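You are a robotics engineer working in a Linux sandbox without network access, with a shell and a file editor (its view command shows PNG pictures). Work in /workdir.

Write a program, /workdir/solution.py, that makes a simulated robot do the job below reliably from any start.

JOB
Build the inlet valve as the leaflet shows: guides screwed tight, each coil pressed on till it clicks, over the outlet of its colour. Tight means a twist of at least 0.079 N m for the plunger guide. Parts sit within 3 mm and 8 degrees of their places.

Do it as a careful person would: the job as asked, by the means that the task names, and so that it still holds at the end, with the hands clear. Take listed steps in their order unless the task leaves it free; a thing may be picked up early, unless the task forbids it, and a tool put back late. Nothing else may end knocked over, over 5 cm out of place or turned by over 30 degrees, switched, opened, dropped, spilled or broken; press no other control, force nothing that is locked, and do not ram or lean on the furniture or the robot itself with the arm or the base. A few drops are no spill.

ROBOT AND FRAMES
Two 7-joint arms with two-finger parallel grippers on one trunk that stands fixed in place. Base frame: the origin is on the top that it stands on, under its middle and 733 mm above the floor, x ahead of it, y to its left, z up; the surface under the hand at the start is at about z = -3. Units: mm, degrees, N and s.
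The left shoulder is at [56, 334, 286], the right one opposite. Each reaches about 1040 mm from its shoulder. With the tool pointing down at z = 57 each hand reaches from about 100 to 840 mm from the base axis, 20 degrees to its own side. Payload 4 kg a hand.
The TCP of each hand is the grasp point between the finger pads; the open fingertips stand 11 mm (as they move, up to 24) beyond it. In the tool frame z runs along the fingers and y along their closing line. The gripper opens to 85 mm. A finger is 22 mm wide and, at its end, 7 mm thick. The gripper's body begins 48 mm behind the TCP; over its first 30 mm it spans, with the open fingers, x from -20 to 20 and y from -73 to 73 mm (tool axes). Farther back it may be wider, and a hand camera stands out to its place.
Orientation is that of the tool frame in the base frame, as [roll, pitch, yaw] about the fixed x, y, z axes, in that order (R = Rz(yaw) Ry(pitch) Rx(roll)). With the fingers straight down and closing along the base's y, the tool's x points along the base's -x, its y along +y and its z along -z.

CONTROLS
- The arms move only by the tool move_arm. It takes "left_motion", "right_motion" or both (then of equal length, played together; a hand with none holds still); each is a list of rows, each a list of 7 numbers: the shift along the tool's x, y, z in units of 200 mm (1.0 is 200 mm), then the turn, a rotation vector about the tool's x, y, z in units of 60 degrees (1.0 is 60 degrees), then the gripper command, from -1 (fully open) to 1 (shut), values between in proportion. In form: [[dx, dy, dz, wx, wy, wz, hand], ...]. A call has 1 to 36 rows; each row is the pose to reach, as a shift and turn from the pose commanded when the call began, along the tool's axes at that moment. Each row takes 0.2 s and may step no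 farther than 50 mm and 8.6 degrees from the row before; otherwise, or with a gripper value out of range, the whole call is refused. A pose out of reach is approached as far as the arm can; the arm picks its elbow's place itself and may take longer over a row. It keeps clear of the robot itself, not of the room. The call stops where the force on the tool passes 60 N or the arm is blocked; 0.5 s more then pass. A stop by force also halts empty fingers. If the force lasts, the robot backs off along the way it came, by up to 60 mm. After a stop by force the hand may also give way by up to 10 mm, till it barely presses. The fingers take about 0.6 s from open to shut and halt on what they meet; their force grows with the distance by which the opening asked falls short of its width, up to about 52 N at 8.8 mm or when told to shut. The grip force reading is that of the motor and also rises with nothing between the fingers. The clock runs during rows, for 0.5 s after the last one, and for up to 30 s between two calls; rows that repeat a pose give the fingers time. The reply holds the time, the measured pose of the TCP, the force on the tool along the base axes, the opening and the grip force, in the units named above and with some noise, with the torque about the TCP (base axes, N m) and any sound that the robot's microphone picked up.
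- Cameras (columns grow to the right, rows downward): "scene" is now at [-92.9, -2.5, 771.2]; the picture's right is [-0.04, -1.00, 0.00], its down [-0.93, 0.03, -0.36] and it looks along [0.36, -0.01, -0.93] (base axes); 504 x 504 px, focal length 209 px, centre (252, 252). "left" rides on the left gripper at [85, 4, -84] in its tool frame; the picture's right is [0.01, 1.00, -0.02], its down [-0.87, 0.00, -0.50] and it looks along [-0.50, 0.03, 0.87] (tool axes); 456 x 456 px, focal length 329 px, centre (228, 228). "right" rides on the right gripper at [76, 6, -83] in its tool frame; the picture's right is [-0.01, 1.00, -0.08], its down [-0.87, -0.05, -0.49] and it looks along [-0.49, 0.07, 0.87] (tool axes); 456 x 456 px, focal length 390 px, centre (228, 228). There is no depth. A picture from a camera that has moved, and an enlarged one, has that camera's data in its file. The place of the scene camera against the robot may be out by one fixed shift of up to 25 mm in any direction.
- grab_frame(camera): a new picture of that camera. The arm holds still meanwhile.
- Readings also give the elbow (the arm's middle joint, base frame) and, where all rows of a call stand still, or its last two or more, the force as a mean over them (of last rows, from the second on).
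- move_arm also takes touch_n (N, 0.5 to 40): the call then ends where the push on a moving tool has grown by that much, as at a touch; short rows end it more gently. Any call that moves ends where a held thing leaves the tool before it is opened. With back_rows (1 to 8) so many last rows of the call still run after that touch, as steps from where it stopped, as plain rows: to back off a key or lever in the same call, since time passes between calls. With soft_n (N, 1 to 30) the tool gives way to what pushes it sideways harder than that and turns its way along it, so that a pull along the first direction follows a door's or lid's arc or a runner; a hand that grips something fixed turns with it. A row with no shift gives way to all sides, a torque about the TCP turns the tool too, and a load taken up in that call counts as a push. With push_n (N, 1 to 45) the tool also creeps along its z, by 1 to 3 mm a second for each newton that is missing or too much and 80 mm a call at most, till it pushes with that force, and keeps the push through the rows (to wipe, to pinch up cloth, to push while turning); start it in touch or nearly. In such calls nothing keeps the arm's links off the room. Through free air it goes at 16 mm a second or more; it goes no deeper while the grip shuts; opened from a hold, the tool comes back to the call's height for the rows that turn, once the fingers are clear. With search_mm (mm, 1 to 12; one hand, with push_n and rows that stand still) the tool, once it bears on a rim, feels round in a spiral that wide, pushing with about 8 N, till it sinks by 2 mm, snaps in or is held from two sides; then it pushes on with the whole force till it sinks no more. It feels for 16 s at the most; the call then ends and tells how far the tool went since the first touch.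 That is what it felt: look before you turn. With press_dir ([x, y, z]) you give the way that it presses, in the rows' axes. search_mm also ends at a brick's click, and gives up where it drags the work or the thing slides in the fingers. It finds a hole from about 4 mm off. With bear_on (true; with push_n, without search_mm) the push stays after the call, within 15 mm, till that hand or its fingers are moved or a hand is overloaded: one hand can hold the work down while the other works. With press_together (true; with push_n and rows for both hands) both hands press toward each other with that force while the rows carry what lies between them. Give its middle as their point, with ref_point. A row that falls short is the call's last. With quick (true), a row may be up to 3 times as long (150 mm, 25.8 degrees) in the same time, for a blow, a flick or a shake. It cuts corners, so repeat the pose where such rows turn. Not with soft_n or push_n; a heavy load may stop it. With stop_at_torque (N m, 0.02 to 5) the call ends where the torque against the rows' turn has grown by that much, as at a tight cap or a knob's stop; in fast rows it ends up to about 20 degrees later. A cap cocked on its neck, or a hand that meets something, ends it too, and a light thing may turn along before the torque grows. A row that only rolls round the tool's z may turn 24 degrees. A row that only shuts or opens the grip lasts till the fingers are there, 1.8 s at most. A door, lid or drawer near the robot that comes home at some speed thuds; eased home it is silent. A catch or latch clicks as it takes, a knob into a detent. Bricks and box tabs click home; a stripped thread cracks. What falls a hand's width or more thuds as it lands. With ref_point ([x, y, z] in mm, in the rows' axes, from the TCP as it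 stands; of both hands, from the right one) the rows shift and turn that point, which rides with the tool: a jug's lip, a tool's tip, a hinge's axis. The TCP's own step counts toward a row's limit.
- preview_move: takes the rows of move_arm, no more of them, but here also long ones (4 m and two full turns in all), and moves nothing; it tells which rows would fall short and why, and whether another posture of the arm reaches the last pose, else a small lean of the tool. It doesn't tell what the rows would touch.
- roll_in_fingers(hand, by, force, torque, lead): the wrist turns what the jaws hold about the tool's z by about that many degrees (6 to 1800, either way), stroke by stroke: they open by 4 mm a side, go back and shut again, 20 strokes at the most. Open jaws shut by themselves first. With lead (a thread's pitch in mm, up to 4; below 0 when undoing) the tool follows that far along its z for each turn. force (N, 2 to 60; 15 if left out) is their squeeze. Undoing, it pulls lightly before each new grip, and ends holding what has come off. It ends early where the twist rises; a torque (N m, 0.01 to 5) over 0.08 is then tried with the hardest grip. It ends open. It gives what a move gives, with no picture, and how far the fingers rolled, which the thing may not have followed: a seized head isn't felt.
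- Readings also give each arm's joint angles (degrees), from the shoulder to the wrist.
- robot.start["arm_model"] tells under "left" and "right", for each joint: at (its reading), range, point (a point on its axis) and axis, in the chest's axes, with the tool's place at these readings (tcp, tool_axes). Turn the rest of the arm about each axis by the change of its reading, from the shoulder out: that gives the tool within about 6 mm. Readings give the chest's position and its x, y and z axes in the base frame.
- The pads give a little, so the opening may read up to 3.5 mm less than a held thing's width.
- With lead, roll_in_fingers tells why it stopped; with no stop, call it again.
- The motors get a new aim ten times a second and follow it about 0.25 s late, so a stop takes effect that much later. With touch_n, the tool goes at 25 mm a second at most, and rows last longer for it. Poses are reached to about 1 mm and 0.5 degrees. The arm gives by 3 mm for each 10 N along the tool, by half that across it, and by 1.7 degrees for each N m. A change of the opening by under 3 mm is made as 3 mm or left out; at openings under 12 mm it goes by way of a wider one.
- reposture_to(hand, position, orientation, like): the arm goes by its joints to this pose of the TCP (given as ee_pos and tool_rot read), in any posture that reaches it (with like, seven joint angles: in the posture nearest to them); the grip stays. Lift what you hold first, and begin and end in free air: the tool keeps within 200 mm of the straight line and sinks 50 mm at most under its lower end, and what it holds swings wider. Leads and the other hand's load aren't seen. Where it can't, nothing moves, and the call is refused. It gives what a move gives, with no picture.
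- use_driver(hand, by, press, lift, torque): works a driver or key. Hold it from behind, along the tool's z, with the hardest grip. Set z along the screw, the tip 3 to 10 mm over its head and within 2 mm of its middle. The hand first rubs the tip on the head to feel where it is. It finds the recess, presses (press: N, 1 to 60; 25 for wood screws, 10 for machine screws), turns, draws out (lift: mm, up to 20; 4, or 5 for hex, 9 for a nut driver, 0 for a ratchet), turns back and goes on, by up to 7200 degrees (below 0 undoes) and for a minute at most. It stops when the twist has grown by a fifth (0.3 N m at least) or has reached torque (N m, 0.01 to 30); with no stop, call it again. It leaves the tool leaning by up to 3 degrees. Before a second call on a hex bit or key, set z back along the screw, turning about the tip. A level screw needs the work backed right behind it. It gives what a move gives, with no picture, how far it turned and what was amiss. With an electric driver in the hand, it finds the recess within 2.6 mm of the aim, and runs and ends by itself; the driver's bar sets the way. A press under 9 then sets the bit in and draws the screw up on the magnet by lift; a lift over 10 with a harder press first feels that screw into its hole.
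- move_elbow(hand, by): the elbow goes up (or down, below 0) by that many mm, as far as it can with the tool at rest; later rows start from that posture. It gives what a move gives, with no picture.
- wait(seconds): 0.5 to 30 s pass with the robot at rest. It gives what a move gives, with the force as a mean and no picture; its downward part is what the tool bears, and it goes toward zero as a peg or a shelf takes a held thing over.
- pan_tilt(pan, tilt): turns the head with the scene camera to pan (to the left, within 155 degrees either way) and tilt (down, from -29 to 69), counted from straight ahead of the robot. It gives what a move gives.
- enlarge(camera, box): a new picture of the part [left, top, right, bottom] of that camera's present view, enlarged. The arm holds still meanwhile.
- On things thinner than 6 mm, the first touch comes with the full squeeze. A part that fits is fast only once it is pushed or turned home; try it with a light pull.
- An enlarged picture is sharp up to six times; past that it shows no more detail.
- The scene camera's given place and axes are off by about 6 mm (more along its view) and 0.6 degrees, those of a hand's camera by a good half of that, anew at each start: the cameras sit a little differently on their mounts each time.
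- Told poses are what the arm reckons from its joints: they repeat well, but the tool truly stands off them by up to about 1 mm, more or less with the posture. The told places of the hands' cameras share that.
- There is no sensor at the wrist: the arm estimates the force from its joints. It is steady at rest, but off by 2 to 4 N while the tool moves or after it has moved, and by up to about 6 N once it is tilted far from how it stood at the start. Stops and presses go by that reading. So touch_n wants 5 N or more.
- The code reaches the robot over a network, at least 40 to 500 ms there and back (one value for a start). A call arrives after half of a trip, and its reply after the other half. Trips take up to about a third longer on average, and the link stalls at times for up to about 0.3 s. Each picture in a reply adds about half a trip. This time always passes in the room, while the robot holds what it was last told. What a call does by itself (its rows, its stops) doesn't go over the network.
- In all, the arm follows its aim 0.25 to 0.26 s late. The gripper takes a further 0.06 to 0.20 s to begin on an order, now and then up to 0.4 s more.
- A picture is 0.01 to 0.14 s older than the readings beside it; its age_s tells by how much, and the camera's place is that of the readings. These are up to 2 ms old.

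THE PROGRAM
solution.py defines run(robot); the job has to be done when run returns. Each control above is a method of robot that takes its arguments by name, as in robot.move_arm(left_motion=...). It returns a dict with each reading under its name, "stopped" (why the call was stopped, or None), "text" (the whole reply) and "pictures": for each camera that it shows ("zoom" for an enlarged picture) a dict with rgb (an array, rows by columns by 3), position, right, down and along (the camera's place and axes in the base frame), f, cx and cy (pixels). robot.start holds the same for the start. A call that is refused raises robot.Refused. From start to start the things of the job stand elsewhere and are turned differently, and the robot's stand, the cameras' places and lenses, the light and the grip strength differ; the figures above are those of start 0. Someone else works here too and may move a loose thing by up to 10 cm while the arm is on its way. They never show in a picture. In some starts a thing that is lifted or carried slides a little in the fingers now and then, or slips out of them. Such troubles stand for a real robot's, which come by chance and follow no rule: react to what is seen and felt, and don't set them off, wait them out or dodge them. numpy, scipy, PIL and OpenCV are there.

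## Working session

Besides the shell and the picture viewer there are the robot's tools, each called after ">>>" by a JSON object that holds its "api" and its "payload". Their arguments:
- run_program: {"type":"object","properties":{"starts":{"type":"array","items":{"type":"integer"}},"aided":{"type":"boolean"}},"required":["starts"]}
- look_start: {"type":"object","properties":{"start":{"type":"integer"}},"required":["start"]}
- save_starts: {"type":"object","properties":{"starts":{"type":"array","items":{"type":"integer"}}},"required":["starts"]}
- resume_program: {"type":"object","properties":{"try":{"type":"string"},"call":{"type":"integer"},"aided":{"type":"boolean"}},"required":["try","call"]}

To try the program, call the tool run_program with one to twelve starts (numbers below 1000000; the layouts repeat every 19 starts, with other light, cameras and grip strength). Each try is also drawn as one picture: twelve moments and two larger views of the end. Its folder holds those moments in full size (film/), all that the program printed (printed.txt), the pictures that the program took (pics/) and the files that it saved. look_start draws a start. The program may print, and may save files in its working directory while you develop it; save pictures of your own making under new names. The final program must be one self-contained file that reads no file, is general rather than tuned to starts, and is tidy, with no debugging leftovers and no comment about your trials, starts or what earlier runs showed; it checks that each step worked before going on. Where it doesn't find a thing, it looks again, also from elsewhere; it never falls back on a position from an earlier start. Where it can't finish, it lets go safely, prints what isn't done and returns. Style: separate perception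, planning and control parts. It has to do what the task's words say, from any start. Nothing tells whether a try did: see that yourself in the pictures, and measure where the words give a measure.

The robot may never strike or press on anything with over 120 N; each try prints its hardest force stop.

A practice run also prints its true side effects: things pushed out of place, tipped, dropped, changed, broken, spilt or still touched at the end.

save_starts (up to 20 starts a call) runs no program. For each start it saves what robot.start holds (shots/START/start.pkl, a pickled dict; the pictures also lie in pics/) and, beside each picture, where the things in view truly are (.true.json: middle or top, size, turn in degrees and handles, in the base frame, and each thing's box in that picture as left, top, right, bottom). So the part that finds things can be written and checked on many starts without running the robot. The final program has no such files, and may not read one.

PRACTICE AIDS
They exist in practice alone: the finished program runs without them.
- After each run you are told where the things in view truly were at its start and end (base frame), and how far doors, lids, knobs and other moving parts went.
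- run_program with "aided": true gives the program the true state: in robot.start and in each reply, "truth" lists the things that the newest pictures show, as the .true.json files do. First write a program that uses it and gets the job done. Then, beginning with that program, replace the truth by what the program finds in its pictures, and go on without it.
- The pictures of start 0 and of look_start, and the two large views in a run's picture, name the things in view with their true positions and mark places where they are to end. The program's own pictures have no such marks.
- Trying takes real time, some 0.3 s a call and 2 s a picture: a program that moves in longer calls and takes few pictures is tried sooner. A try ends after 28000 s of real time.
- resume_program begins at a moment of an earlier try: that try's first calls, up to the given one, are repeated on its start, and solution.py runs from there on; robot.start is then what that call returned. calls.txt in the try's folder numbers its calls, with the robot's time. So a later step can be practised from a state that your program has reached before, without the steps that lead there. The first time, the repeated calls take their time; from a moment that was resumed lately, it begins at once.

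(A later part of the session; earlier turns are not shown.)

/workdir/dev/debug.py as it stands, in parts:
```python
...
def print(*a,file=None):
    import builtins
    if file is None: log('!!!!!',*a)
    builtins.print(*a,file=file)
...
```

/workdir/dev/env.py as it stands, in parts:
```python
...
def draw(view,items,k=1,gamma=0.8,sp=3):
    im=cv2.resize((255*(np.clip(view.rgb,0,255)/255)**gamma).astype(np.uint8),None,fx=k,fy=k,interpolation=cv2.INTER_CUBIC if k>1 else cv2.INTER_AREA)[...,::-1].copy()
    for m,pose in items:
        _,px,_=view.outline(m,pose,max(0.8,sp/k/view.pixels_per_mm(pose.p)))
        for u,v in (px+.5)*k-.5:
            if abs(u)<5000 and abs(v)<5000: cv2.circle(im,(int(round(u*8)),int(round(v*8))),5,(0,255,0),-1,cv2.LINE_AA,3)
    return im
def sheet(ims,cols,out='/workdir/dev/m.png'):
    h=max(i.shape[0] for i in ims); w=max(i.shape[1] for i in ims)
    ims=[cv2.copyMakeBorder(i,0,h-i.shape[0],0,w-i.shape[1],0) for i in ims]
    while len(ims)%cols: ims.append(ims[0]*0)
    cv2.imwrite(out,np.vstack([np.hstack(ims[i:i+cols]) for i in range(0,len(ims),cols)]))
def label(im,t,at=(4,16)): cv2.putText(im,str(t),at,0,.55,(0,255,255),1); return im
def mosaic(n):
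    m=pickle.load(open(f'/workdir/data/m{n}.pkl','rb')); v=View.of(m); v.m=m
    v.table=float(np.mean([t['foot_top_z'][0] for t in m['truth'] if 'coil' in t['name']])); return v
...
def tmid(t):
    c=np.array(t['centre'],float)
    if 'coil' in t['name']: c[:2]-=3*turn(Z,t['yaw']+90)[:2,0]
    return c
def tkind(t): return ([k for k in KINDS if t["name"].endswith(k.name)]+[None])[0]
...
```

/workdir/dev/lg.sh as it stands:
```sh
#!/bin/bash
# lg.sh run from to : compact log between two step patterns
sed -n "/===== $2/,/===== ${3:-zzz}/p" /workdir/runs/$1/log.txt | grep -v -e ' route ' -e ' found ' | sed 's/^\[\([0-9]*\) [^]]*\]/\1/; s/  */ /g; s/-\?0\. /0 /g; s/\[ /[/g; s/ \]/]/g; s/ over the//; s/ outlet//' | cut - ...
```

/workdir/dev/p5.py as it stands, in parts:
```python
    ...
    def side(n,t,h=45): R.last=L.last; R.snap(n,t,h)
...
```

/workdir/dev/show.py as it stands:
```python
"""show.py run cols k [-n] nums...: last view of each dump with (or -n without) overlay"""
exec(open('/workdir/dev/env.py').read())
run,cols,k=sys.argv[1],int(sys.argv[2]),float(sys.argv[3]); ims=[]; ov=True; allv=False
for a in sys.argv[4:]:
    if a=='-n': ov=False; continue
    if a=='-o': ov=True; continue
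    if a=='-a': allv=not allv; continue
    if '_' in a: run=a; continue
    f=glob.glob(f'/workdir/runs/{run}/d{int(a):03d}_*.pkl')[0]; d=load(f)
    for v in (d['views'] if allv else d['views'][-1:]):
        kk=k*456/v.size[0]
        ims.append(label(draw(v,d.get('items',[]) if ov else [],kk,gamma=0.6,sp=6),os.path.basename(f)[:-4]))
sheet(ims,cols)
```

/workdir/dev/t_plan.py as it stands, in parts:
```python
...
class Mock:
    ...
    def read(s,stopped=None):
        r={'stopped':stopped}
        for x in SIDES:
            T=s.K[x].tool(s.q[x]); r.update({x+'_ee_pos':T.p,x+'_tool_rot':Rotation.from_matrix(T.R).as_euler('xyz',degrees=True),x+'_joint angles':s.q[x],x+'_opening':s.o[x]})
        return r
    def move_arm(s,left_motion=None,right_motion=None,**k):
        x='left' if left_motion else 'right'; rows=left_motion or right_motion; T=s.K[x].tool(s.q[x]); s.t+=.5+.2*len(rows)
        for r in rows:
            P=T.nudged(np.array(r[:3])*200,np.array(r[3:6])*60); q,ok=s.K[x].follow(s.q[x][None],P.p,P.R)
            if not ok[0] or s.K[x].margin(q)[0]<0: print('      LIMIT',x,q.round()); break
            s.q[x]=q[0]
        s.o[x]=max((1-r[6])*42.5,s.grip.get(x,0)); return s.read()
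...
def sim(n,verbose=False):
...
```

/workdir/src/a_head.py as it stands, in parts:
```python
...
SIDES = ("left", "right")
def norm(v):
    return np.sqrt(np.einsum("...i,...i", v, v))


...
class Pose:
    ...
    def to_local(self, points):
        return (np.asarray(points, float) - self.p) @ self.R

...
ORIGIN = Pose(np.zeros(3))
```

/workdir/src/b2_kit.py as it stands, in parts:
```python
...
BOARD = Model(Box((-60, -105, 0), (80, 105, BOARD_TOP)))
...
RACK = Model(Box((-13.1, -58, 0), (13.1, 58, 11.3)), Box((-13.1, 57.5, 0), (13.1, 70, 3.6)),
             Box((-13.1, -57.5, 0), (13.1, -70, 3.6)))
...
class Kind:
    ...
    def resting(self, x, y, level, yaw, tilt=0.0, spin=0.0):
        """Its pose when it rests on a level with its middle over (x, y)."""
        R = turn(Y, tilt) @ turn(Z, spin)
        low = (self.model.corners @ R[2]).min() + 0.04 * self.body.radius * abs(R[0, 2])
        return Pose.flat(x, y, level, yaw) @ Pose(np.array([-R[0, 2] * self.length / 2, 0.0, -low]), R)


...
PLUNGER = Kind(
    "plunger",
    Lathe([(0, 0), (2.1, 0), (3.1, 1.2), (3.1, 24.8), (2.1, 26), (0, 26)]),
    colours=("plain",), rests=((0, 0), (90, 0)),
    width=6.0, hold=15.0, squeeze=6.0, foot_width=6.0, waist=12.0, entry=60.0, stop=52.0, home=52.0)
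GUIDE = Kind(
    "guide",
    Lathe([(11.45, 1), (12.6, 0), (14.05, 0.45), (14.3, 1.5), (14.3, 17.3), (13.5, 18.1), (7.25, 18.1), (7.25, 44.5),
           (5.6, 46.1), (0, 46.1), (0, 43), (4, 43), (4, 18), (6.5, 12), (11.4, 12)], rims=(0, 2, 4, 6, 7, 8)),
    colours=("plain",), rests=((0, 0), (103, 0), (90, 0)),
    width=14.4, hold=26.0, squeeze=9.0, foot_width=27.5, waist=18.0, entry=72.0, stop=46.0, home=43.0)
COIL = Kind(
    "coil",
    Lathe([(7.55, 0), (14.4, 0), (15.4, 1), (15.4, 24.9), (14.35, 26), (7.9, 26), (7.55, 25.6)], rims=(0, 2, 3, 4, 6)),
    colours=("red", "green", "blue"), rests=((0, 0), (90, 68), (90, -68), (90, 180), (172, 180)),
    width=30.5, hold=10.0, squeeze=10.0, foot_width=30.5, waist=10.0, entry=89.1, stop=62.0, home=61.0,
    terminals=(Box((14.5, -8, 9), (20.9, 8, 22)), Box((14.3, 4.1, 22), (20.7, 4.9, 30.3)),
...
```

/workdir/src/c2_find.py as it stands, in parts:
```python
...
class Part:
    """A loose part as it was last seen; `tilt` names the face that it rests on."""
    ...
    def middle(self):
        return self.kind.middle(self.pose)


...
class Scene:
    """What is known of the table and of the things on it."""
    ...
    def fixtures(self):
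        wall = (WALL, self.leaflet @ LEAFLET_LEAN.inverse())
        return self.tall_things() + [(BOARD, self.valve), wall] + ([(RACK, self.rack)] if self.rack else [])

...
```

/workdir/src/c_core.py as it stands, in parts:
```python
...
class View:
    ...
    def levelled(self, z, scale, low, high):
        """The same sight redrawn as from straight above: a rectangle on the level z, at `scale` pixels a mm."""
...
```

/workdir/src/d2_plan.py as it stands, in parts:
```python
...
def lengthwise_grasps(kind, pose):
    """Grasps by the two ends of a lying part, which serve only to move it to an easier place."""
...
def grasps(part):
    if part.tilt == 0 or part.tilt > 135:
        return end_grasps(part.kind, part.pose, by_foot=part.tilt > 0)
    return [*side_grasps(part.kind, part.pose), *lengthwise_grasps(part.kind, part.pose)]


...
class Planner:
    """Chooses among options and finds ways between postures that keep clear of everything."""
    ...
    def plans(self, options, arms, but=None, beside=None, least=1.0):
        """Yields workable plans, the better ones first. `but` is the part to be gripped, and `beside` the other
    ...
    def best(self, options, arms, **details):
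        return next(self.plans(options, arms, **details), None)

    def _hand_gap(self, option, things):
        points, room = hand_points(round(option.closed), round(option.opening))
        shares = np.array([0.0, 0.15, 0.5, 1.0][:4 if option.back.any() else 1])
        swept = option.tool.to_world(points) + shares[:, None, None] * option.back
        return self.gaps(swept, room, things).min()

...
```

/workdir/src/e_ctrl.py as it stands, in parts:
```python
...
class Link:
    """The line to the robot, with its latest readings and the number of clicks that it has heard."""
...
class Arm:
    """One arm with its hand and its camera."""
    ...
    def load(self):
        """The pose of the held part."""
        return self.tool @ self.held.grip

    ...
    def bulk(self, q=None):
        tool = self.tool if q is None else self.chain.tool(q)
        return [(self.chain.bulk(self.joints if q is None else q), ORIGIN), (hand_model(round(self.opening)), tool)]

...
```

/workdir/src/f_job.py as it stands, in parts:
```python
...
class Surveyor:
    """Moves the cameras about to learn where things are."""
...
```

```bash
cd /workdir && W=210 dev/lg.sh 029_start0 "guide over the green" | grep -v -e ' last ' | head -70
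```

```text
371 ===== guide green
371 go left [558. 233. 25.] tilt 0 yaw -45 cost 0.0/0.8 open 41.5 q [11 36 0 89 0 55 -146]
381 rest guid 0.55 d [-0.7 -1. 0] rot [0.1 0 7.7] ERR [-0.7 0.6 -0.2] tilt 103/103 d070_rest
381 go left [527. 267. 96.] tilt 0 yaw -160 cost 0.0/0.8 open 85.0 q [8 36 0 99 0 45 -28]
384 rest guid 0.62 d [0.2 -1.1 0] rot [-0.3 -0.1 7.9] ERR [0.1 0.4 -0.2] tilt 103/103 d071_rest
384 go left [556. 235. 27.] tilt 13 yaw -52 cost 0.7/1.1 open 41.5 q [5 30 5 104 -20 40 -115]
392 took left guide o 26.8 gf 41.2 grip [-7.23 0.18 -8.6]
394 go left [400 4. 186.] tilt 40 yaw 90 cost 4.3/5.9 open 35.5 q [17 16 4 116 -54 52 114]
400 held guid 0.69 d [-0.2 0.1 0] rot [0 0.7 0.3] ERR [0.9 -0.2 -0.2] tilt 50/49 d073_held
400 go right [400 -38. 203.] tilt 49 yaw 170 cost 0.0/0.6 open 28.4 q [0 15 6 119 -57 67 25]
402 posture differs [-38 21 -43 117 -45 54 12]
404 two guid 0.54 d [0.2 0.1 0.1] rot [0.2 0 0] ERR [0.3 -0.5 -0.1] tilt 50/50 d074_two
404 go right [400 -38. 203.] tilt 50 yaw 113 cost 0.0/0.3 open 28.4 q [0 15 6 119 -57 67 -35]
411 took right guide o 14.0 gf 44.7 grip [-0.26 -0.17 26.03]
411 let go at [17.5 12.07 173.23]
415 go right [381. -63. 90.] tilt 0 yaw -122 cost 0.0/1.6 open 22.4 q [39 23 0 104 0 53 19]
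419 held guid 0.56 d [0.2 -0.2 0] rot [0.2 -0.8 0] ERR [0.4 -0.4 -0.4] tilt 0/1 d075_held
420 place [0.24 -0.14 0]
423 move_arm r [381.0, -63.5, 93.9] F [0.8, 0.1, 1.7] o 14.0 touch []
423 let go at [0.31 -51.3 46.88]
426 roll_in_fingers r [381.1, -64.1, 90.9] F [-1.5, 0.2, 0.8] o 22.0 the twist at the wrist rose to the torque asked for {'fingers rolled': 706.0, 'strokes': 6} []
428 seat guid 0.65 d [-0.1 -0.2 0] rot [0.1 0.1 0] ERR [0.1 -0.5 -0.2] tilt 0/0 d076_seat
428 examined guide green 43.0000826260647
428 ===== coil red
428 go left [206. -184. 30.] tilt 0 yaw 75 cost 0.0/1.1 open 44.5 q [74 39 0 82 0 59 31]
439 rest coil 0.80 d [-0.3 0.5 -0.1] rot [1.4 -0.3 -4.2] ERR [0.6 0 -0.3] tilt 0/1 d078_rest
439 go left [206. -184. 30.] tilt 1 yaw 71 cost 0.0/0.0 open 44.5 q [74 40 0 80 1 61 34]
447 took left coil o 30.0 gf 44.3 grip [0.69 0.34 9.76]
449 go left [385. 40 91.] tilt 0 yaw -2 cost 0.0/0.7 open 38.5 q [42 25 0 100 0 55 140]
453 held coil 0.57 d [-0.2 -0.5 0] rot [0 -0.5 -0.1] ERR [0.3 0.2 0] tilt 1/1 d080_held
454 place [0.27 0.1 0]
457 move_arm l [385.0, 40.3, 92.7] F [0.1, 1.0, 0.8] o 30.0 touch []
458 move_arm l {'push_n': 25.0} [384.9, 40.7, 91.2] F [-4.0, 7.0, 25.4] o 30.0 {'heard': 'snap'} []
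458 let go at [0.32 52.09 61.03]
462 seat coil 0.65 d [0 0.2 0] rot [0 -1. 0.1] ERR [-0.1 -0.3 -0.3] tilt 0/1 d081_seat
462 examined coil red 60.954171958458836
462 ===== coil blue
462 go left [271. -90 38.] tilt 8 yaw 30 cost 0.0/0.4 open 44.5 q [69 32 -2 94 11 55 73]
467 rest coil 0.71 d [0.2 -0.4 0] rot [0 -0.3 6.6] ERR [-0.4 0 -0.3] tilt 0/0 d083_rest
467 go left [275. -87. 30.] tilt 0 yaw 37 cost 0.0/0.1 open 44.5 q [63 32 0 96 0 52 80]
475 took left coil o 30.0 gf 44.7 grip [-0.18 0.55 9.54]
477 go left [383. -12. 91.] tilt 0 yaw -2 cost 0.0/1.5 open 38.5 q [46 29 0 93 0 58 135]
481 held coil 0.61 d [0.2 -0.6 0] rot [0 -0.1 0] ERR [0.3 0 0.3] tilt 0/0 d085_held
482 place [0.06 0.2 0]
485 move_arm l [382.9, -11.5, 92.3] F [0.3, 1.6, 0.7] o 30.0 touch []
486 move_arm l {'push_n': 25.0} [382.8, -11.7, 92.1] F [-5.1, 7.5, 24.3] o 30.0 []
487 move_arm l {'push_n': 45.0} [382.5, -11.2, 91.0] F [-10.9, 11.9, 43.8] o 30.0 {'heard': 'snap'} []
487 let go at [-0.26 0.04 61.07]
491 seat coil 0.65 d [0.1 0.1 -0.1] rot [0 -1.1 -3.] ERR [-0.5 -0.4 -0.3] tilt 0/1 d086_seat
491 examined coil blue 60.94817660817484
491 ===== coil green
491 go left [506. -16. 30.] tilt 0 yaw 0 cost 0.0/0.1 open 44.5 q [38 43 0 75 0 63 142]
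496 rest coil 0.68 d [0 0.1 0] rot [-0.2 0.1 3.4] ERR [-0.2 0.1 -0.3] tilt 0/0 d088_rest
496 go left [505. -16. 30.] tilt 0 yaw 3 cost 0.0/0.0 open 44.5 q [38 43 0 75 0 62 139]
504 took left coil o 30.0 gf 46.1 grip [0.06 1.11 10.53]
506 go left [381. -64. 92.] tilt 0 yaw -2 cost 0.0/0.9 open 38.5 q [50 34 0 85 0 61 132]
510 held coil 0.65 d [0.2 -1.2 0] rot [0 0 0.1] ERR [0.1 -0.4 0.1] tilt 0/0 d090_held
511 place [0.09 0.35 0]
515 move_arm l {'push_n': 25.0} [381.8, -63.7, 93.0] F [-3.4, 6.6, 25.1] o 30.0 []
516 move_arm l {'push_n': 45.0} [381.9, -63.1, 91.5] F [-9.5, 11.1, 43.6] o 30.0 {'heard': 'snap'} []
516 let go at [0.42 -52.09 60.59]
520 seat coil 0.65 d [0.1 0.3 -0.1] rot [-0.1 -1.3 0] ERR [0 -0.1 -0.3] tilt 0/1 d091_seat
520 examined coil green 60.94317539917261
520 ===== sieve in the inlet
520 go left [189. -340 33.] tilt 15 yaw 30 cost 2.1/2.4 open 38.0 q [70 57 0 48 -16 73 84]
525 rest siev 0.91 d [-0.2 -0.1 0] rot [0.1 -0.4 0] ERR [-0.6 0.3 -0.3] tilt 0/0 d093_rest
525 go left [188. -340 33.] tilt 15 yaw -165 cost 2.1/3.3 open 38.0 q [70 62 0 36 -15 83 -83]
533 took left sieve o 24.4 gf 25.2 grip [4.29 -1.06 13.07]
535 go left [444. -13. 81.] tilt 15 yaw -167 cost 0.0/3.1 open 32.0 q [35 43 0 75 -12 72 -43]
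539 held siev 0.62 d [-1. 0.5 0] rot [0 0.6 -0.2] ERR [1.3 -0.4 -0.2] tilt 0/1 d095_held
```

```bash
cd /workdir && grep -n "go \|last" runs/029_start1/log.txt | sed -n 15,18p | cut -c1-150; cat > solution.py <<'EOF'
import numpy as np
def run(robot):
    s=robot.start; side='left' if s['left_ee_pos'][2]<100 else 'right'
    def mv(o,dz=0,n=1):
        r=robot.move_arm(**{side+'_motion':[[0,0,-dz/200*(i+1)/n,0,0,0,1-2*o/85] for i in range(n)]})
        print(side,'asked',o,'o',r[side+'_opening'],'gf',r[side+'_grip_force'],'t',r['time_s'],r['stopped'],r.get('heard'))
    mv(6); mv(6,n=3); robot.enlarge(camera=side,box=[150,170,300,320])
    for o in (8,4,2,0):
        mv(25); mv(o); mv(o,n=3); robot.enlarge(camera=side,box=[150,170,300,320])
    mv(25); robot.enlarge(camera=side,box=[150,170,300,320]); mv(25,40,2)
    for o in (6,2,0):
        mv(o); mv(25)
EOF
```

```text
45:[95 160s/107] go right [ 93. 147.  30.] tilt 0 yaw 0 cost 0.0/0.3 open 25.6 q [86 33  0 95  0 53 94]
48:[99 163s/111] go right [ 94. 147.  30.] tilt 0 yaw -0 cost 0.0/0.0 open 25.6 q [86 33  0 95  0 53 94]
49:[104 168s/114] last diap 0.88 d [-0.4  0.  -0. ] rot [ 0.   0.2 -0. ] ERR [-0.1  0.7 -0.3] tilt 0/0 d018_last
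50:[107 174s/116] let go at [-171.94  199.19   -0.  ]
```

>>> {"api": "resume_program", "payload": {"try": "029_start1", "call": 106}}

```text
start 1: the program ran to its end; ended at 198 s after 28 calls; force stops 0; side effects: none; picture: runs/030_start1/film.png
truly, at the start (base frame, mm): valve diaphragm middle [362.0, 128.0, 5.0], turned 53.0 degrees; valve diaphragm middle [330.0, 287.0, 5.0], turned -123.0 degrees; plunger guide middle [367.0, 19.0, 10.0], turned -83.0 degrees; red valve coil middle [340.0, -176.0, 11.0], turned -174.0 degrees; plunger guide middle [118.0, 253.0, 10.0], turned 45.0 degrees; blue valve coil middle [248.0, -184.0, 11.0], turned -168.0 degrees; plunger guide middle [491.0, 245.0, 10.0], turned 25.0 degrees; green valve coil middle [307.0, -239.0, 11.0], turned -47.0 degrees; inlet valve leaflet middle [581.0, -86.0, 131.0], turned -88.0 degrees
truly, at the end (base frame, mm): valve diaphragm middle [93.0, 147.0, 5.0], turned 18.0 degrees; valve diaphragm middle [362.0, 128.0, 5.0], turned 53.0 degrees; valve diaphragm middle [330.0, 287.0, 5.0], turned -123.0 degrees; plunger guide middle [367.0, 19.0, 10.0], turned -83.0 degrees; red valve coil middle [340.0, -176.0, 11.0], turned -174.0 degrees; plunger guide middle [118.0, 253.0, 10.0], turned 45.0 degrees; blue valve coil middle [248.0, -184.0, 11.0], turned -168.0 degrees; plunger guide middle [491.0, 245.0, 10.0], turned 25.0 degrees; green valve coil middle [307.0, -239.0, 11.0], turned -47.0 degrees
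right asked 6 o 6.4 gf 26.5 t 174.0 None None
right asked 6 o 6.4 gf 26.3 t 175.2 None None
right asked 25 o 24.8 gf 0.1 t 176.2 None None
right asked 8 o 9.2 gf 4.0 t 177.2 None None
right asked 8 o 9.2 gf 4.1 t 178.3 None None
right asked 25 o 24.8 gf 0.1 t 179.4 None None
right asked 4 o 6.0 gf 34.1 t 180.9 None None
right asked 4 o 6.0 gf 34.0 t 182.0 None None
right asked 25 o 24.8 gf 0.1 t 183.1 None None
right asked 2 o 6.4 gf 24.4 t 184.8 None None
right asked 2 o 6.4 gf 24.2 t 185.9 None None
right asked 25 o 24.8 gf 0.0 t 187.2 None None
right asked 0 o 6.0 gf 41.0 t 188.4 None None
right asked 0 o 6.0 gf 41.6 t 189.5 None None
right asked 25 o 24.8 gf 0.1 t 190.6 None None
right asked 25 o 24.8 gf 0.1 t 191.7 None None
right asked 6 o 6.0 gf 0.0 t 192.8 None None
right asked 25 o 24.8 gf 0.1 t 193.8 None None
right asked 2 o 2.0 gf 0.0 t 194.9 None None
right asked 25 o 24.8 gf 0.0 t 196.1 None None
right asked 0 o 0.0 gf 34.5 t 197.1 None None
right asked 25 o 24.8 gf 0.1 t 198.1 None None
```

```bash
cd /workdir && python3 - <<'EOF'
exec(open('/workdir/dev/env.py').read())
fs=sorted(glob.glob('runs/030_start1/pics/*zoom*.png'))[-6:]
sheet([cv2.resize(cv2.imread(f),(300,300)) for f in fs],3)
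EOF
```

```text
(no output)
```

View /workdir/dev/m.png

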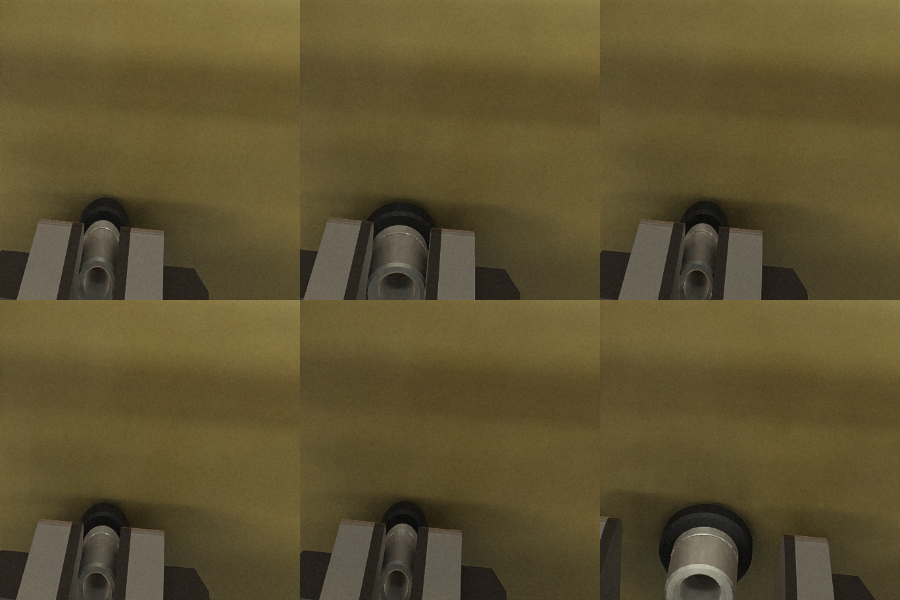

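```bash
cd /workdir && cat dev/t_plan.py; sed -n '/===== guide over the green/,$p' runs/029_start1/log.txt | head -8 | cut -c1-220; grep -e CAL -e colours runs/029_start1/log.txt | cut -c1-220
```

```text
exec(open('/workdir/dev/env.py').read())
class Mock:
    class Refused(Exception): pass
    def __init__(s,m):
        s.start=fake_start(m); s.K={x:Kinematics(s.start,x) for x in SIDES}; s.q={}; s.o={x:85. for x in SIDES}; s.t=0; s.rep=0; s.grip={}
        for x in SIDES: s.q[x]=s.K[x].hanging(105*np.sign(s.K[x].base[1]),290,400)
        s.start.update(s.read())
    def read(s,stopped=None):
        r={'stopped':stopped}
        for x in SIDES:
            T=s.K[x].tool(s.q[x]); r.update({x+'_ee_pos':T.p,x+'_tool_rot':Rotation.from_matrix(T.R).as_euler('xyz',degrees=True),x+'_joint angles':s.q[x],x+'_opening':s.o[x]})
        return r
    def move_arm(s,left_motion=None,right_motion=None,**k):
        x='left' if left_motion else 'right'; rows=left_motion or right_motion; T=s.K[x].tool(s.q[x]); s.t+=.5+.2*len(rows)
        for r in rows:
            P=T.nudged(np.array(r[:3])*200,np.array(r[3:6])*60); q,ok=s.K[x].follow(s.q[x][None],P.p,P.R)
            if not ok[0] or s.K[x].margin(q)[0]<0: print('      LIMIT',x,q.round()); break
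            s.q[x]=q[0]
        s.o[x]=max((1-r[6])*42.5,s.grip.get(x,0)); return s.read()
    def preview_move(s,**k): return {'every row is in reach':1}
    def reposture_to(s,hand,like,**k): s.t+=1+np.abs(s.q[hand]-like).max()/20; s.rep+=1; s.q[hand]=np.array(like); return s.read()
def sim(n,verbose=False):
    m=pickle.load(open(f'/workdir/data/m{n}.pkl','rb')); _,V,K,Lf=[Pose(*a) for a in pickle.load(open(f'/workdir/data/w{n}.pkl','rb'))]
    S=Scene(V,Lf); S.rack=K; kinds={k.name:k for k in KINDS}
    S.loose=[Part(kinds[k],c,Pose(p,R),t,s) for k,c,p,R,t,s in pickle.load(open(f'/workdir/data/p{n}.pkl','rb')) if t<135]
    lv=V.p[2]; extra={95:(COIL,'green',None),96:(SIEVE,'orange',(205,-465,0)),98:(COIL,'red',(-97,-36,40)),108:(DIAPHRAGM,'plain',(125,-469,0))}.get(n)
    if extra and extra[2]: S.loose.append(Part(extra[0],extra[1],extra[0].resting(*extra[2][:2],lv,extra[2][2]),0,1))
    g=Surveyor.GRID+lv*Z; S.bare=g[(norm(g-V.p)<350)&(g[:,0]>100)]
    R=Mock(m); link=Link(R); arms=[Arm(link,x) for x in SIDES]
    sv=Surveyor.__new__(Surveyor); sv.link,sv.arms,sv.scene=link,arms,S; sv.planner=Planner(S,arms); sv.driver=Driver(sv.planner); B=Builder(sv)
    out=[]; t0=time.time()
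    sv.search=lambda step:None
    B._look_closely=lambda arm,step,e:e
    B._look_at_load=lambda arm,cover=():None
    B._look_at_valve=lambda arm:S.valve
    B._press_home=lambda arm:None; B._is_seated=lambda a,s:True; B._tighten=lambda step:[a.move(a.tool.shifted(80*Z)) for a in arms if not a.is_parked]
    Arm.look=lambda *a,**k:[]
    globals()['fit_pose']=lambda v,m,p,*a,**k:(p,1)
    def take(self,part,width): R.grip[self.side]=width; TAKE(self,part,width)
    def let_go(self): R.grip[self.side]=0; LET(self)
    Arm.take,Arm.let_go=take,let_go
    grip=B._grip
    def g2(plan,part):
        o=plan.option; out.append('%s%s%.1f/%.1f%s'%(part.kind.name[0],plan.arm.side[0].upper(),o.cost,plan.cost,'t%d'%round(angle_between(o.tool.axis,-Z)) if angle_between(o.tool.axis,-Z)>14 else '')); grip(plan,part)
    B._grip=g2; pd=B._put_down
    B._put_down=lambda arm:(out.append('DOWN'),pd(arm))
    B.TRIES=2
    for step in leaflet_steps(('red','blue','green')):
        if not S.wanted(step): continue
        if not B.do(step): out.append('FAIL')
    print(n,'cpu %.0f robot %.0f rep %d'%(time.time()-t0,R.t,R.rep),' '.join(out),flush=True)
TAKE,LET=Arm.take,Arm.let_go
if __name__=='__main__':
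    for n in sys.argv[1:]: sim(int(n))
[557 864s/674] ===== guide over the green outlet
[557 864s/675] go right [157. 246. 133.] tilt 15 yaw 160 cost 0.6/1.7 open 85.0 q [ 72  45   0  73 -17  62 -84]
[558 866s/676]    route left 2
[560 874s/680]    route right 4
[568 887s/687] found g/103(118,253)0.84 p/90(128,257)0.36 d101_find
[569 887s/688] rest guid 0.59 d [-0.4  0.1 -0. ] rot [-0.2  0.2  0.1] ERR [ 0.4  0.8 -0.2] tilt 103/103 d102_rest
[570 891s/691]    route right 4
[587 902s/706] found cr(341,-171)0.96 cg(305,-241)1.02 cb(247,-179)0.96 g/103(117,254)1.08 p(169,417)0.42 p(167,-396)0.41 d103_find
[58 82s/54] CAL left [-2.08  1.59 -1.57] [ 0.4  -0.06  0.11] valve [273.06 -46.02  -2.28] 2.123380282064031 bias [0. 0. 0.]
[94 150s/93] CAL right [-0.46 -0.36 10.63] [ 0.17 -0.12 -0.13] valve [273.06 -46.02  -2.28] 2.123380282064031 bias [-0.04  0.7  -0.2 ]
[94 150s/103] colours ('red', 'blue', 'green') scene error [  2.66 -17.41  -4.21] [ 0.49  0.45 -0.2 ] rack [264.49 189.29  -2.28] leaflet [487.59 -88.52  -0.35]
```

```bash
cd /workdir && python3 - <<'EOF'
s=open('dev/t_plan.py').read()
i=s.index('def sim(')
open('dev/mock.py','w').write(s[:i].replace("    def preview_move","    def grab_frame(s,camera): return {'pictures':{camera:dict(rgb=np.zeros((8,8,3)),right=X,down=Y,along=Z,position=Z,f=300,cx=4,cy=4)}}\n    def preview_move")+'''def world(n):
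    m=pickle.load(open(f'/workdir/data/m{n}.pkl','rb')); _,V,K,Lf=[Pose(*a) for a in pickle.load(open(f'/workdir/data/w{n}.pkl','rb'))]
    S=Scene(V,Lf); S.rack=K; lv=V.p[2]
    for t in filter(tkind,m['truth']):
        k=tkind(t); c=tmid(t); col=t['name'].split()[0] if k is COIL else k.colours[0]
        S.loose.append(Part(k,col,k.resting(*c[:2],lv+4*(k is PLUNGER),t['yaw']+90*(k is COIL),103*(k is GUIDE)),103*(k is GUIDE),1))
    g=Surveyor.GRID+lv*Z; S.bare=g[(norm(g-V.p)<350)&(g[:,0]>100)]
    R=Mock(m); link=Link(R); arms=[Arm(link,x) for x in SIDES]
    return S,Planner(S,arms),arms,R
''')
EOF
cat > /tmp/t.py <<'EOF'
exec(open('/workdir/dev/mock.py').read())
rng=np.random.default_rng(0)
for n in map(int,sys.argv[1:]):
    S,P,arms,R=world(n); out=[]
    for p in S.loose:
        pl=P.best(grasps(p),arms,but=p)
        if pl is None or pl.cost>3.5:
            al=list(P.plans(grasps(p),arms,but=p,least=2.5))
            out.append('%s(%d,%d) %s n%d'%(p.kind.name[0],*p.middle[:2],'NONE' if pl is None else '%s %.1f/%.1f'%(pl.arm.side[0],pl.option.cost,pl.cost),len(al)))
    print(n%19,*out,sep=' | ',flush=True)
EOF
(python3 /tmp/t.py $(seq 95 104) > /tmp/a.txt & python3 /tmp/t.py $(seq 105 113) > /tmp/b.txt; wait; cat /tmp/a.txt /tmp/b.txt); python3 dev/show.py 029_start1 2 1.2 101 102
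```

```text
0
1 | s(205,-465) r 2.1/4.6 n1016 | g(367,19) l 3.6/6.7 n4 | g(118,253) r 10.5/12.1 n14
2 | d(366,74) l 1.3/4.7 n0 | g(413,-127) r 1.8/4.1 n133
3 | g(325,-65) r 3.6/6.1 n58 | c(66,-224) l 5.0/6.5 n160 | g(134,13) r 2.8/5.0 n46 | c(-94,-37) r 11.5/13.1 n92
4
5
6 | d(265,67) NONE n0 | g(85,57) r 5.8/9.9 n0 | g(164,278) r 4.6/6.6 n4 | p(123,288) r 8.6/11.9 n165 | p(133,244) r 2.1/4.2 n588 | d(-13,248) r 2.1/3.7 n500
7
8 | c(421,-50) r 1.5/4.5 n226
9 | d(500,214) l 9.9/12.3 n8 | g(188,56) r 3.6/6.2 n28 | g(81,69) r 10.5/11.7 n16 | c(318,-113) l 1.5/4.6 n121 | d(202,354) r 0.0/4.1 n936
10 | g(398,-204) r 1.8/4.3 n133
11 | g(190,334) r 2.8/5.4 n74 | d(192,66) r 1.3/4.6 n16
12 | p(306,343) l 2.1/3.8 n1388 | c(130,-276) l 6.5/8.6 n46 | g(181,22) r 2.8/6.2 n16
13 | s(93,239) r 2.1/3.6 n460
14 | d(375,96) NONE n0 | g(102,244) r 1.4/4.4 n68 | c(270,-404) r 2.1/3.7 n360
15
16 | g(306,155) r 3.6/7.4 n22 | c(112,-243) l 2.1/3.9 n418 | d(273,97) r 1.3/4.8 n0
17 | g(367,63) l 2.8/5.1 n48 | c(157,-327) r 10.7/12.2 n132
18 | c(156,-317) l 5.0/6.8 n144
```

View /workdir/dev/m.png

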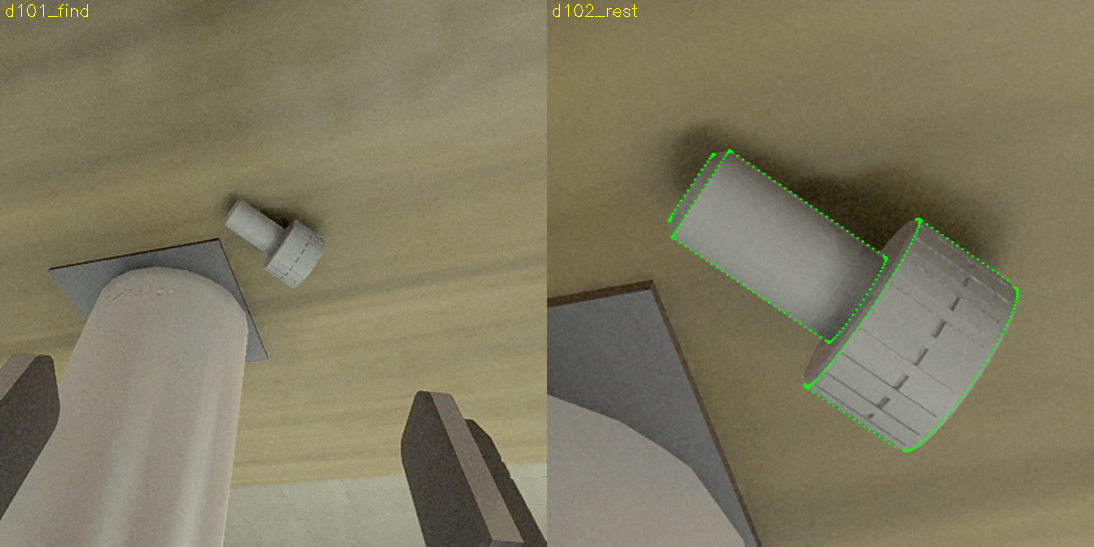

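```bash
cd /workdir && cat > /tmp/t.py <<'EOF'
exec(open('/workdir/dev/mock.py').read())
ims=[]
for L,xy in ((6,(265,67)),(14,(375,96)),(2,(366,74)),(16,(273,97)),(9,(500,214)),(6,(85,57)),(9,(81,69)),(6,(164,278)),(1,(367,19)),(17,(157,-327)),(3,(-94,-37)),(12,(130,-276))):
    n=95+L; S,P,arms,R=world(n); v=mosaic(n); v.camera=Pose(*pickle.load(open(f'/workdir/data/w{n}.pkl','rb'))[0])
    c=np.array(xy,float); f=v.levelled(S.table,1.6,c-90,c+90)
    p=min(S.loose,key=lambda p:norm(p.middle[:2]-c))
    print(L,xy,'valve frame',S.valve.to_local(p.middle)[:2].round(),[(q.kind.name[0],int(norm(q.middle-p.middle))) for q in S.loose if 0<norm(q.middle-p.middle)<70])
    ims.append(label(draw(f,[(BOARD,S.valve),(RACK,S.rack)],1,sp=8),L))
sheet(ims,4)
S,P,arms,R=world(96); d=load('runs/029_start1/d102_rest'); p=[p for p in S.loose if norm(p.middle[:2]-(118,253))<9][0]; print(p.pose,d['items'][0][1]); p.pose=d['items'][0][1]
print(P.best(grasps(p),arms,but=p))
EOF
python3 /tmp/t.py
```

```text
6 (265, 67) valve frame [89. 34.] []
14 (375, 96) valve frame [87. 79.] []
2 (366, 74) valve frame [ 39. 114.] []
16 (273, 97) valve frame [-69.  75.] [('g', 66)]
9 (500, 214) valve frame [253. 155.] []
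6 (85, 57) valve frame [-89.  63.] []
9 (81, 69) valve frame [-186.   95.] []
6 (164, 278) valve frame [ 35. 262.] [('p', 42), ('p', 46)]
1 (367, 19) valve frame [96. 63.] []
17 (157, -327) valve frame [-100. -387.] []
3 (-94, -37) valve frame [-221. -184.] []
12 (130, -276) valve frame [ -84. -342.] []
Pose(p=array([102.12, 237.12,  15.27]), R=array([[-0.16, -0.71,  0.69],
       [-0.16,  0.71,  0.69],
       [-0.97,  0.  , -0.22]])) Pose(p=array([102.56, 237.86,  15.1 ]), R=array([[-0.16, -0.71,  0.69],
       [-0.16,  0.71,  0.69],
       [-0.97, -0.  , -0.23]]))
Plan(arm=<__main__.Arm object at 0x7ff99ac4b800>, option=Option(tool=Pose(p=array([121.81, 250.35,  23.41]), R=array([[ 0.68, -0.71, -0.18],
       [-0.68, -0.71,  0.18],
       [-0.26,  0.  , -0.97]])), cost=10.5, back=array([ 20.16, -20.1 , 106.25]), closed=np.float64(47.1), opening=np.float64(61.1)), joints=array([  75.71,   39.29,    2.08,   86.27,  -19.33,   48.66, -106.98]), cost=np.float64(12.146541810123862))
```

View /workdir/dev/m.png

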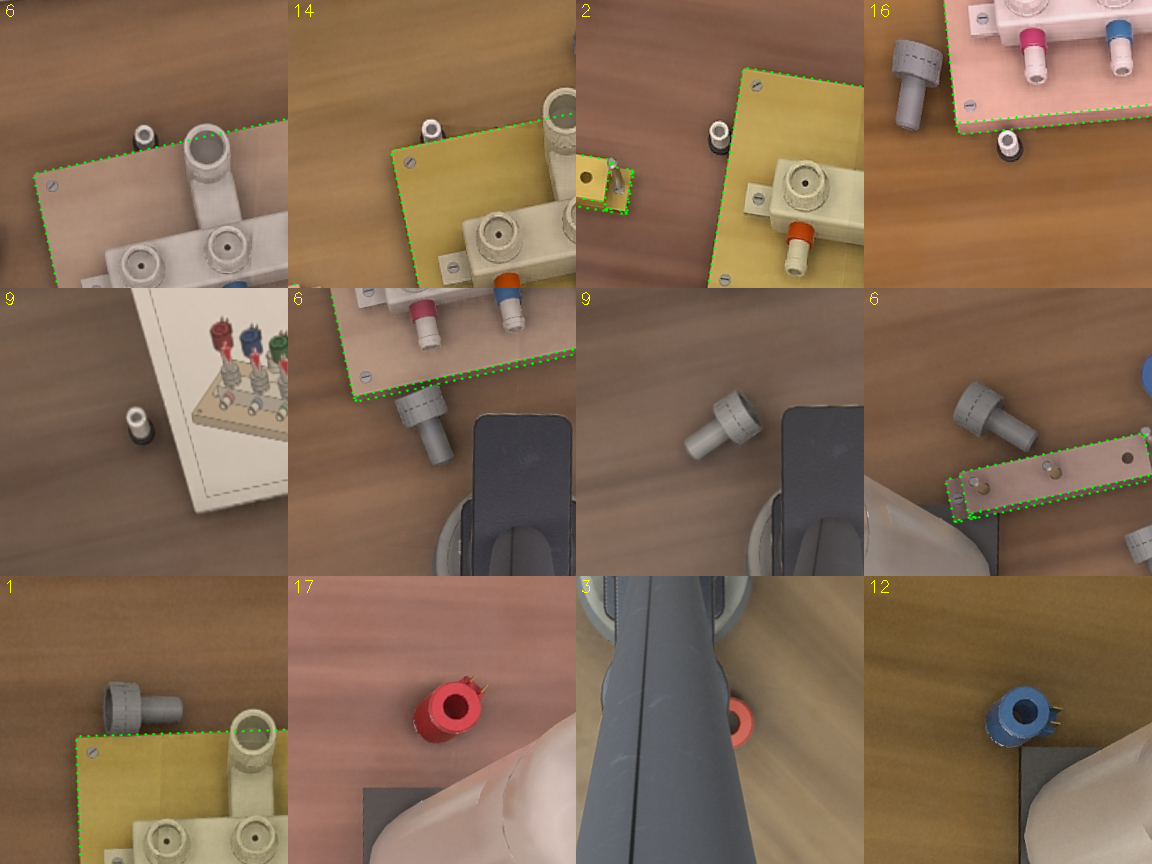

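```bash
cd /workdir && cat > /tmp/t.py <<'EOF'
exec(open('/workdir/dev/mock.py').read())
S,P,arms,R=world(96); d=load('runs/029_start1/d102_rest'); p=[p for p in S.loose if norm(p.middle[:2]-(118,253))<9][0]; p.pose=d['items'][0][1]
print(S.table,S.leaflet.p,S.rack.p)
f=pickle.load(open('runs/029_start1/d101_find.pkl','rb')); S.valve,S.leaflet,S.rack=[Pose(*a) for a in f['fix']]
print([(round(x.cost,1),x.arm.side) for x in P.plans(grasps(p),arms,but=p)])
st=pickle.load(open('shots/1/start.pkl','rb')); print(st['chest position'],st['arm_model']['left']['point'][:2],R.start['arm_model']['left']['point'][:2])
for o in lengthwise_grasps(GUIDE,p.pose):
    if o.cost<13: print(o.cost,[round(float(P._hand_gap(o,[t])),1) for t in S.fixtures()+[(arms[0].chain.pedestal,ORIGIN)]+arms[0].bulk(arms[0].parking)])
EOF
python3 /tmp/t.py | head -24; grep found runs/029_start1/log.txt | cut -d']' -f2- | cut -c1-140 | sed -n 2,26p
```

```text
-2.0 [488.93 -89.76  -2.  ] [264.04 188.11  -2.  ]
[(np.float64(12.1), 'right'), (np.float64(12.8), 'right'), (np.float64(13.4), 'right'), (np.float64(14.1), 'right'), (np.float64(14.3), 'right'), (np.float64(14.4), 'right'), (np.float64(15.0), 'right'), (np.float64(15.0), 'left'), (np.float64(15.1), 'left'), (np.float64(15.1), 'right'), (np.float64(15.7), 'left'), (np.float64(15.8), 'left'), (np.float64(16.8), 'left'), (np.float64(17.5), 'left'), (np.float64(18.6), 'left'), (np.float64(19.3), 'left')]
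[-0.1, 0.2, 285.7] [[60.0, 330.0, -128.3], [60.8, 335.3, 0.0]] [[60.0, 330.0, -128.3], [60.8, 335.3, 0.0]]
9.0 [40.0, 40.0, 40.0, 40.0, 40.0, 40.0, -52.5, -60.1, 40.0]
9.7 [40.0, 40.0, 40.0, 40.0, 40.0, 40.0, -52.5, -60.1, 40.0]
9.0 [40.0, 40.0, 40.0, 40.0, 40.0, 40.0, -19.7, -26.4, 40.0]
9.7 [40.0, 40.0, 40.0, 40.0, 40.0, 40.0, -19.7, -26.4, 40.0]
10.5 [40.0, 40.0, 40.0, 40.0, 40.0, 40.0, -33.0, -33.0, 40.0]
11.2 [40.0, 40.0, 40.0, 40.0, 40.0, 40.0, -33.0, -33.0, 40.0]
10.5 [40.0, 40.0, 40.0, 40.0, 40.0, 40.0, -56.6, -67.6, 40.0]
11.2 [40.0, 40.0, 40.0, 40.0, 40.0, 40.0, -56.6, -67.6, 40.0]
10.5 [40.0, 40.0, 40.0, 40.0, 40.0, 40.0, -55.6, -71.2, 40.0]
11.2 [40.0, 40.0, 40.0, 40.0, 40.0, 40.0, -55.6, -71.2, 40.0]
10.5 [40.0, 40.0, 40.0, 40.0, 40.0, 40.0, 9.2, 9.2, 40.0]
11.2 [40.0, 40.0, 40.0, 40.0, 40.0, 40.0, 9.2, 9.2, 40.0]
12.0 [40.0, 40.0, 40.0, 40.0, 40.0, 40.0, 2.0, 2.0, 40.0]
12.7 [40.0, 40.0, 40.0, 40.0, 40.0, 40.0, 2.0, 2.0, 40.0]
12.0 [40.0, 40.0, 40.0, 40.0, 40.0, 40.0, -56.4, -70.5, 40.0]
12.7 [40.0, 40.0, 40.0, 40.0, 40.0, 40.0, -56.4, -70.5, 40.0]
12.0 [40.0, 40.0, 40.0, 40.0, 40.0, 40.0, -56.6, -56.6, 40.0]
12.7 [40.0, 40.0, 40.0, 40.0, 40.0, 40.0, -56.6, -56.6, 40.0]
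12.0 [40.0, 40.0, 40.0, 40.0, 40.0, 38.8, 11.6, 11.6, 40.0]
12.7 [40.0, 40.0, 40.0, 40.0, 40.0, 38.8, 11.6, 11.6, 40.0]
 found p(263,233)0.86 p(265,189)0.73 p(267,144)0.73 g/103(118,253)0.95 d(94,146)1.09 d016_find
 found g/103(365,19)0.77 p/90(475,239)0.47 d(362,128)1.12 p/90(485,269)0.40 g/103(490,239)0.41 d019_find
 found p(266,144)1.01 p(263,234)1.00 p(265,189)0.90 d(331,287)1.11 p/90(277,231)0.38 d024_find
 found p(264,234)1.03 p(265,189)0.98 p(269,162)0.66 d(331,287)1.10 s/90(270,236)0.35 d027_find
 found p(264,233)1.00 p(265,188)0.95 d(332,287)1.11 d030_find
 found p(263,234)1.02 p(265,189)1.01 d(332,287)1.10 d033_find
 found p(263,234)1.03 p(265,189)0.91 d(332,288)1.11 d036_find
 found p(263,234)1.00 p(265,189)0.93 d(333,287)1.10 d039_find
 found p(266,143)0.87 p(264,189)0.80 p(262,234)0.79 p(256,120)0.74 p(251,244)0.65 cr(341,-171)0.97 cg(305,-241)1.03 cb(247,-179)0.97 g/103(4
 found p(266,144)0.83 g/103(117,254)1.03 d(93,147)1.09 d043_find
 found p(265,189)1.02 p(263,234)0.99 p(266,144)0.93 d(335,289)1.11 d046_find
 found p(265,189)0.99 p(263,233)0.97 p(267,144)0.95 d(336,289)1.11 d049_find
 found p(266,144)0.79 g/103(118,254)1.03 d(93,147)1.10 d054_find
 found p(119,238)0.52 d(159,197)1.09 p/90(104,237)0.55 d057_find
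 found p(266,144)0.85 p(265,189)0.76 p(262,233)0.71 g/103(118,253)0.90 d(159,198)1.04 d059_find
 found p(266,144)0.87 p(265,189)0.74 p(262,233)0.74 g/103(118,254)0.88 d(160,197)1.03 d062_find
 found p(266,144)0.85 p(265,188)0.83 p(263,233)0.77 p(271,134)0.70 g/103(369,21)0.64 d067_find
 found p(263,233)0.88 p(265,189)0.83 p(265,254)0.79 p(268,154)0.69 d073_find
 found p(263,234)0.93 p(267,198)0.70 p/90(124,268)0.77 d079_find
 found g/103(490,245)0.94 d086_find
 found p/90(292,8)0.53 p/90(293,-17)0.48 p/90(357,-114)0.47 p/90(355,-93)0.37 d094_find
 found g/103(118,253)0.84 p/90(128,257)0.36 d101_find
 found cr(341,-171)0.96 cg(305,-241)1.02 cb(247,-179)0.96 g/103(117,254)1.08 p(169,417)0.42 p(167,-396)0.41 d103_find
 found  d104_find
 found  d105_find
```

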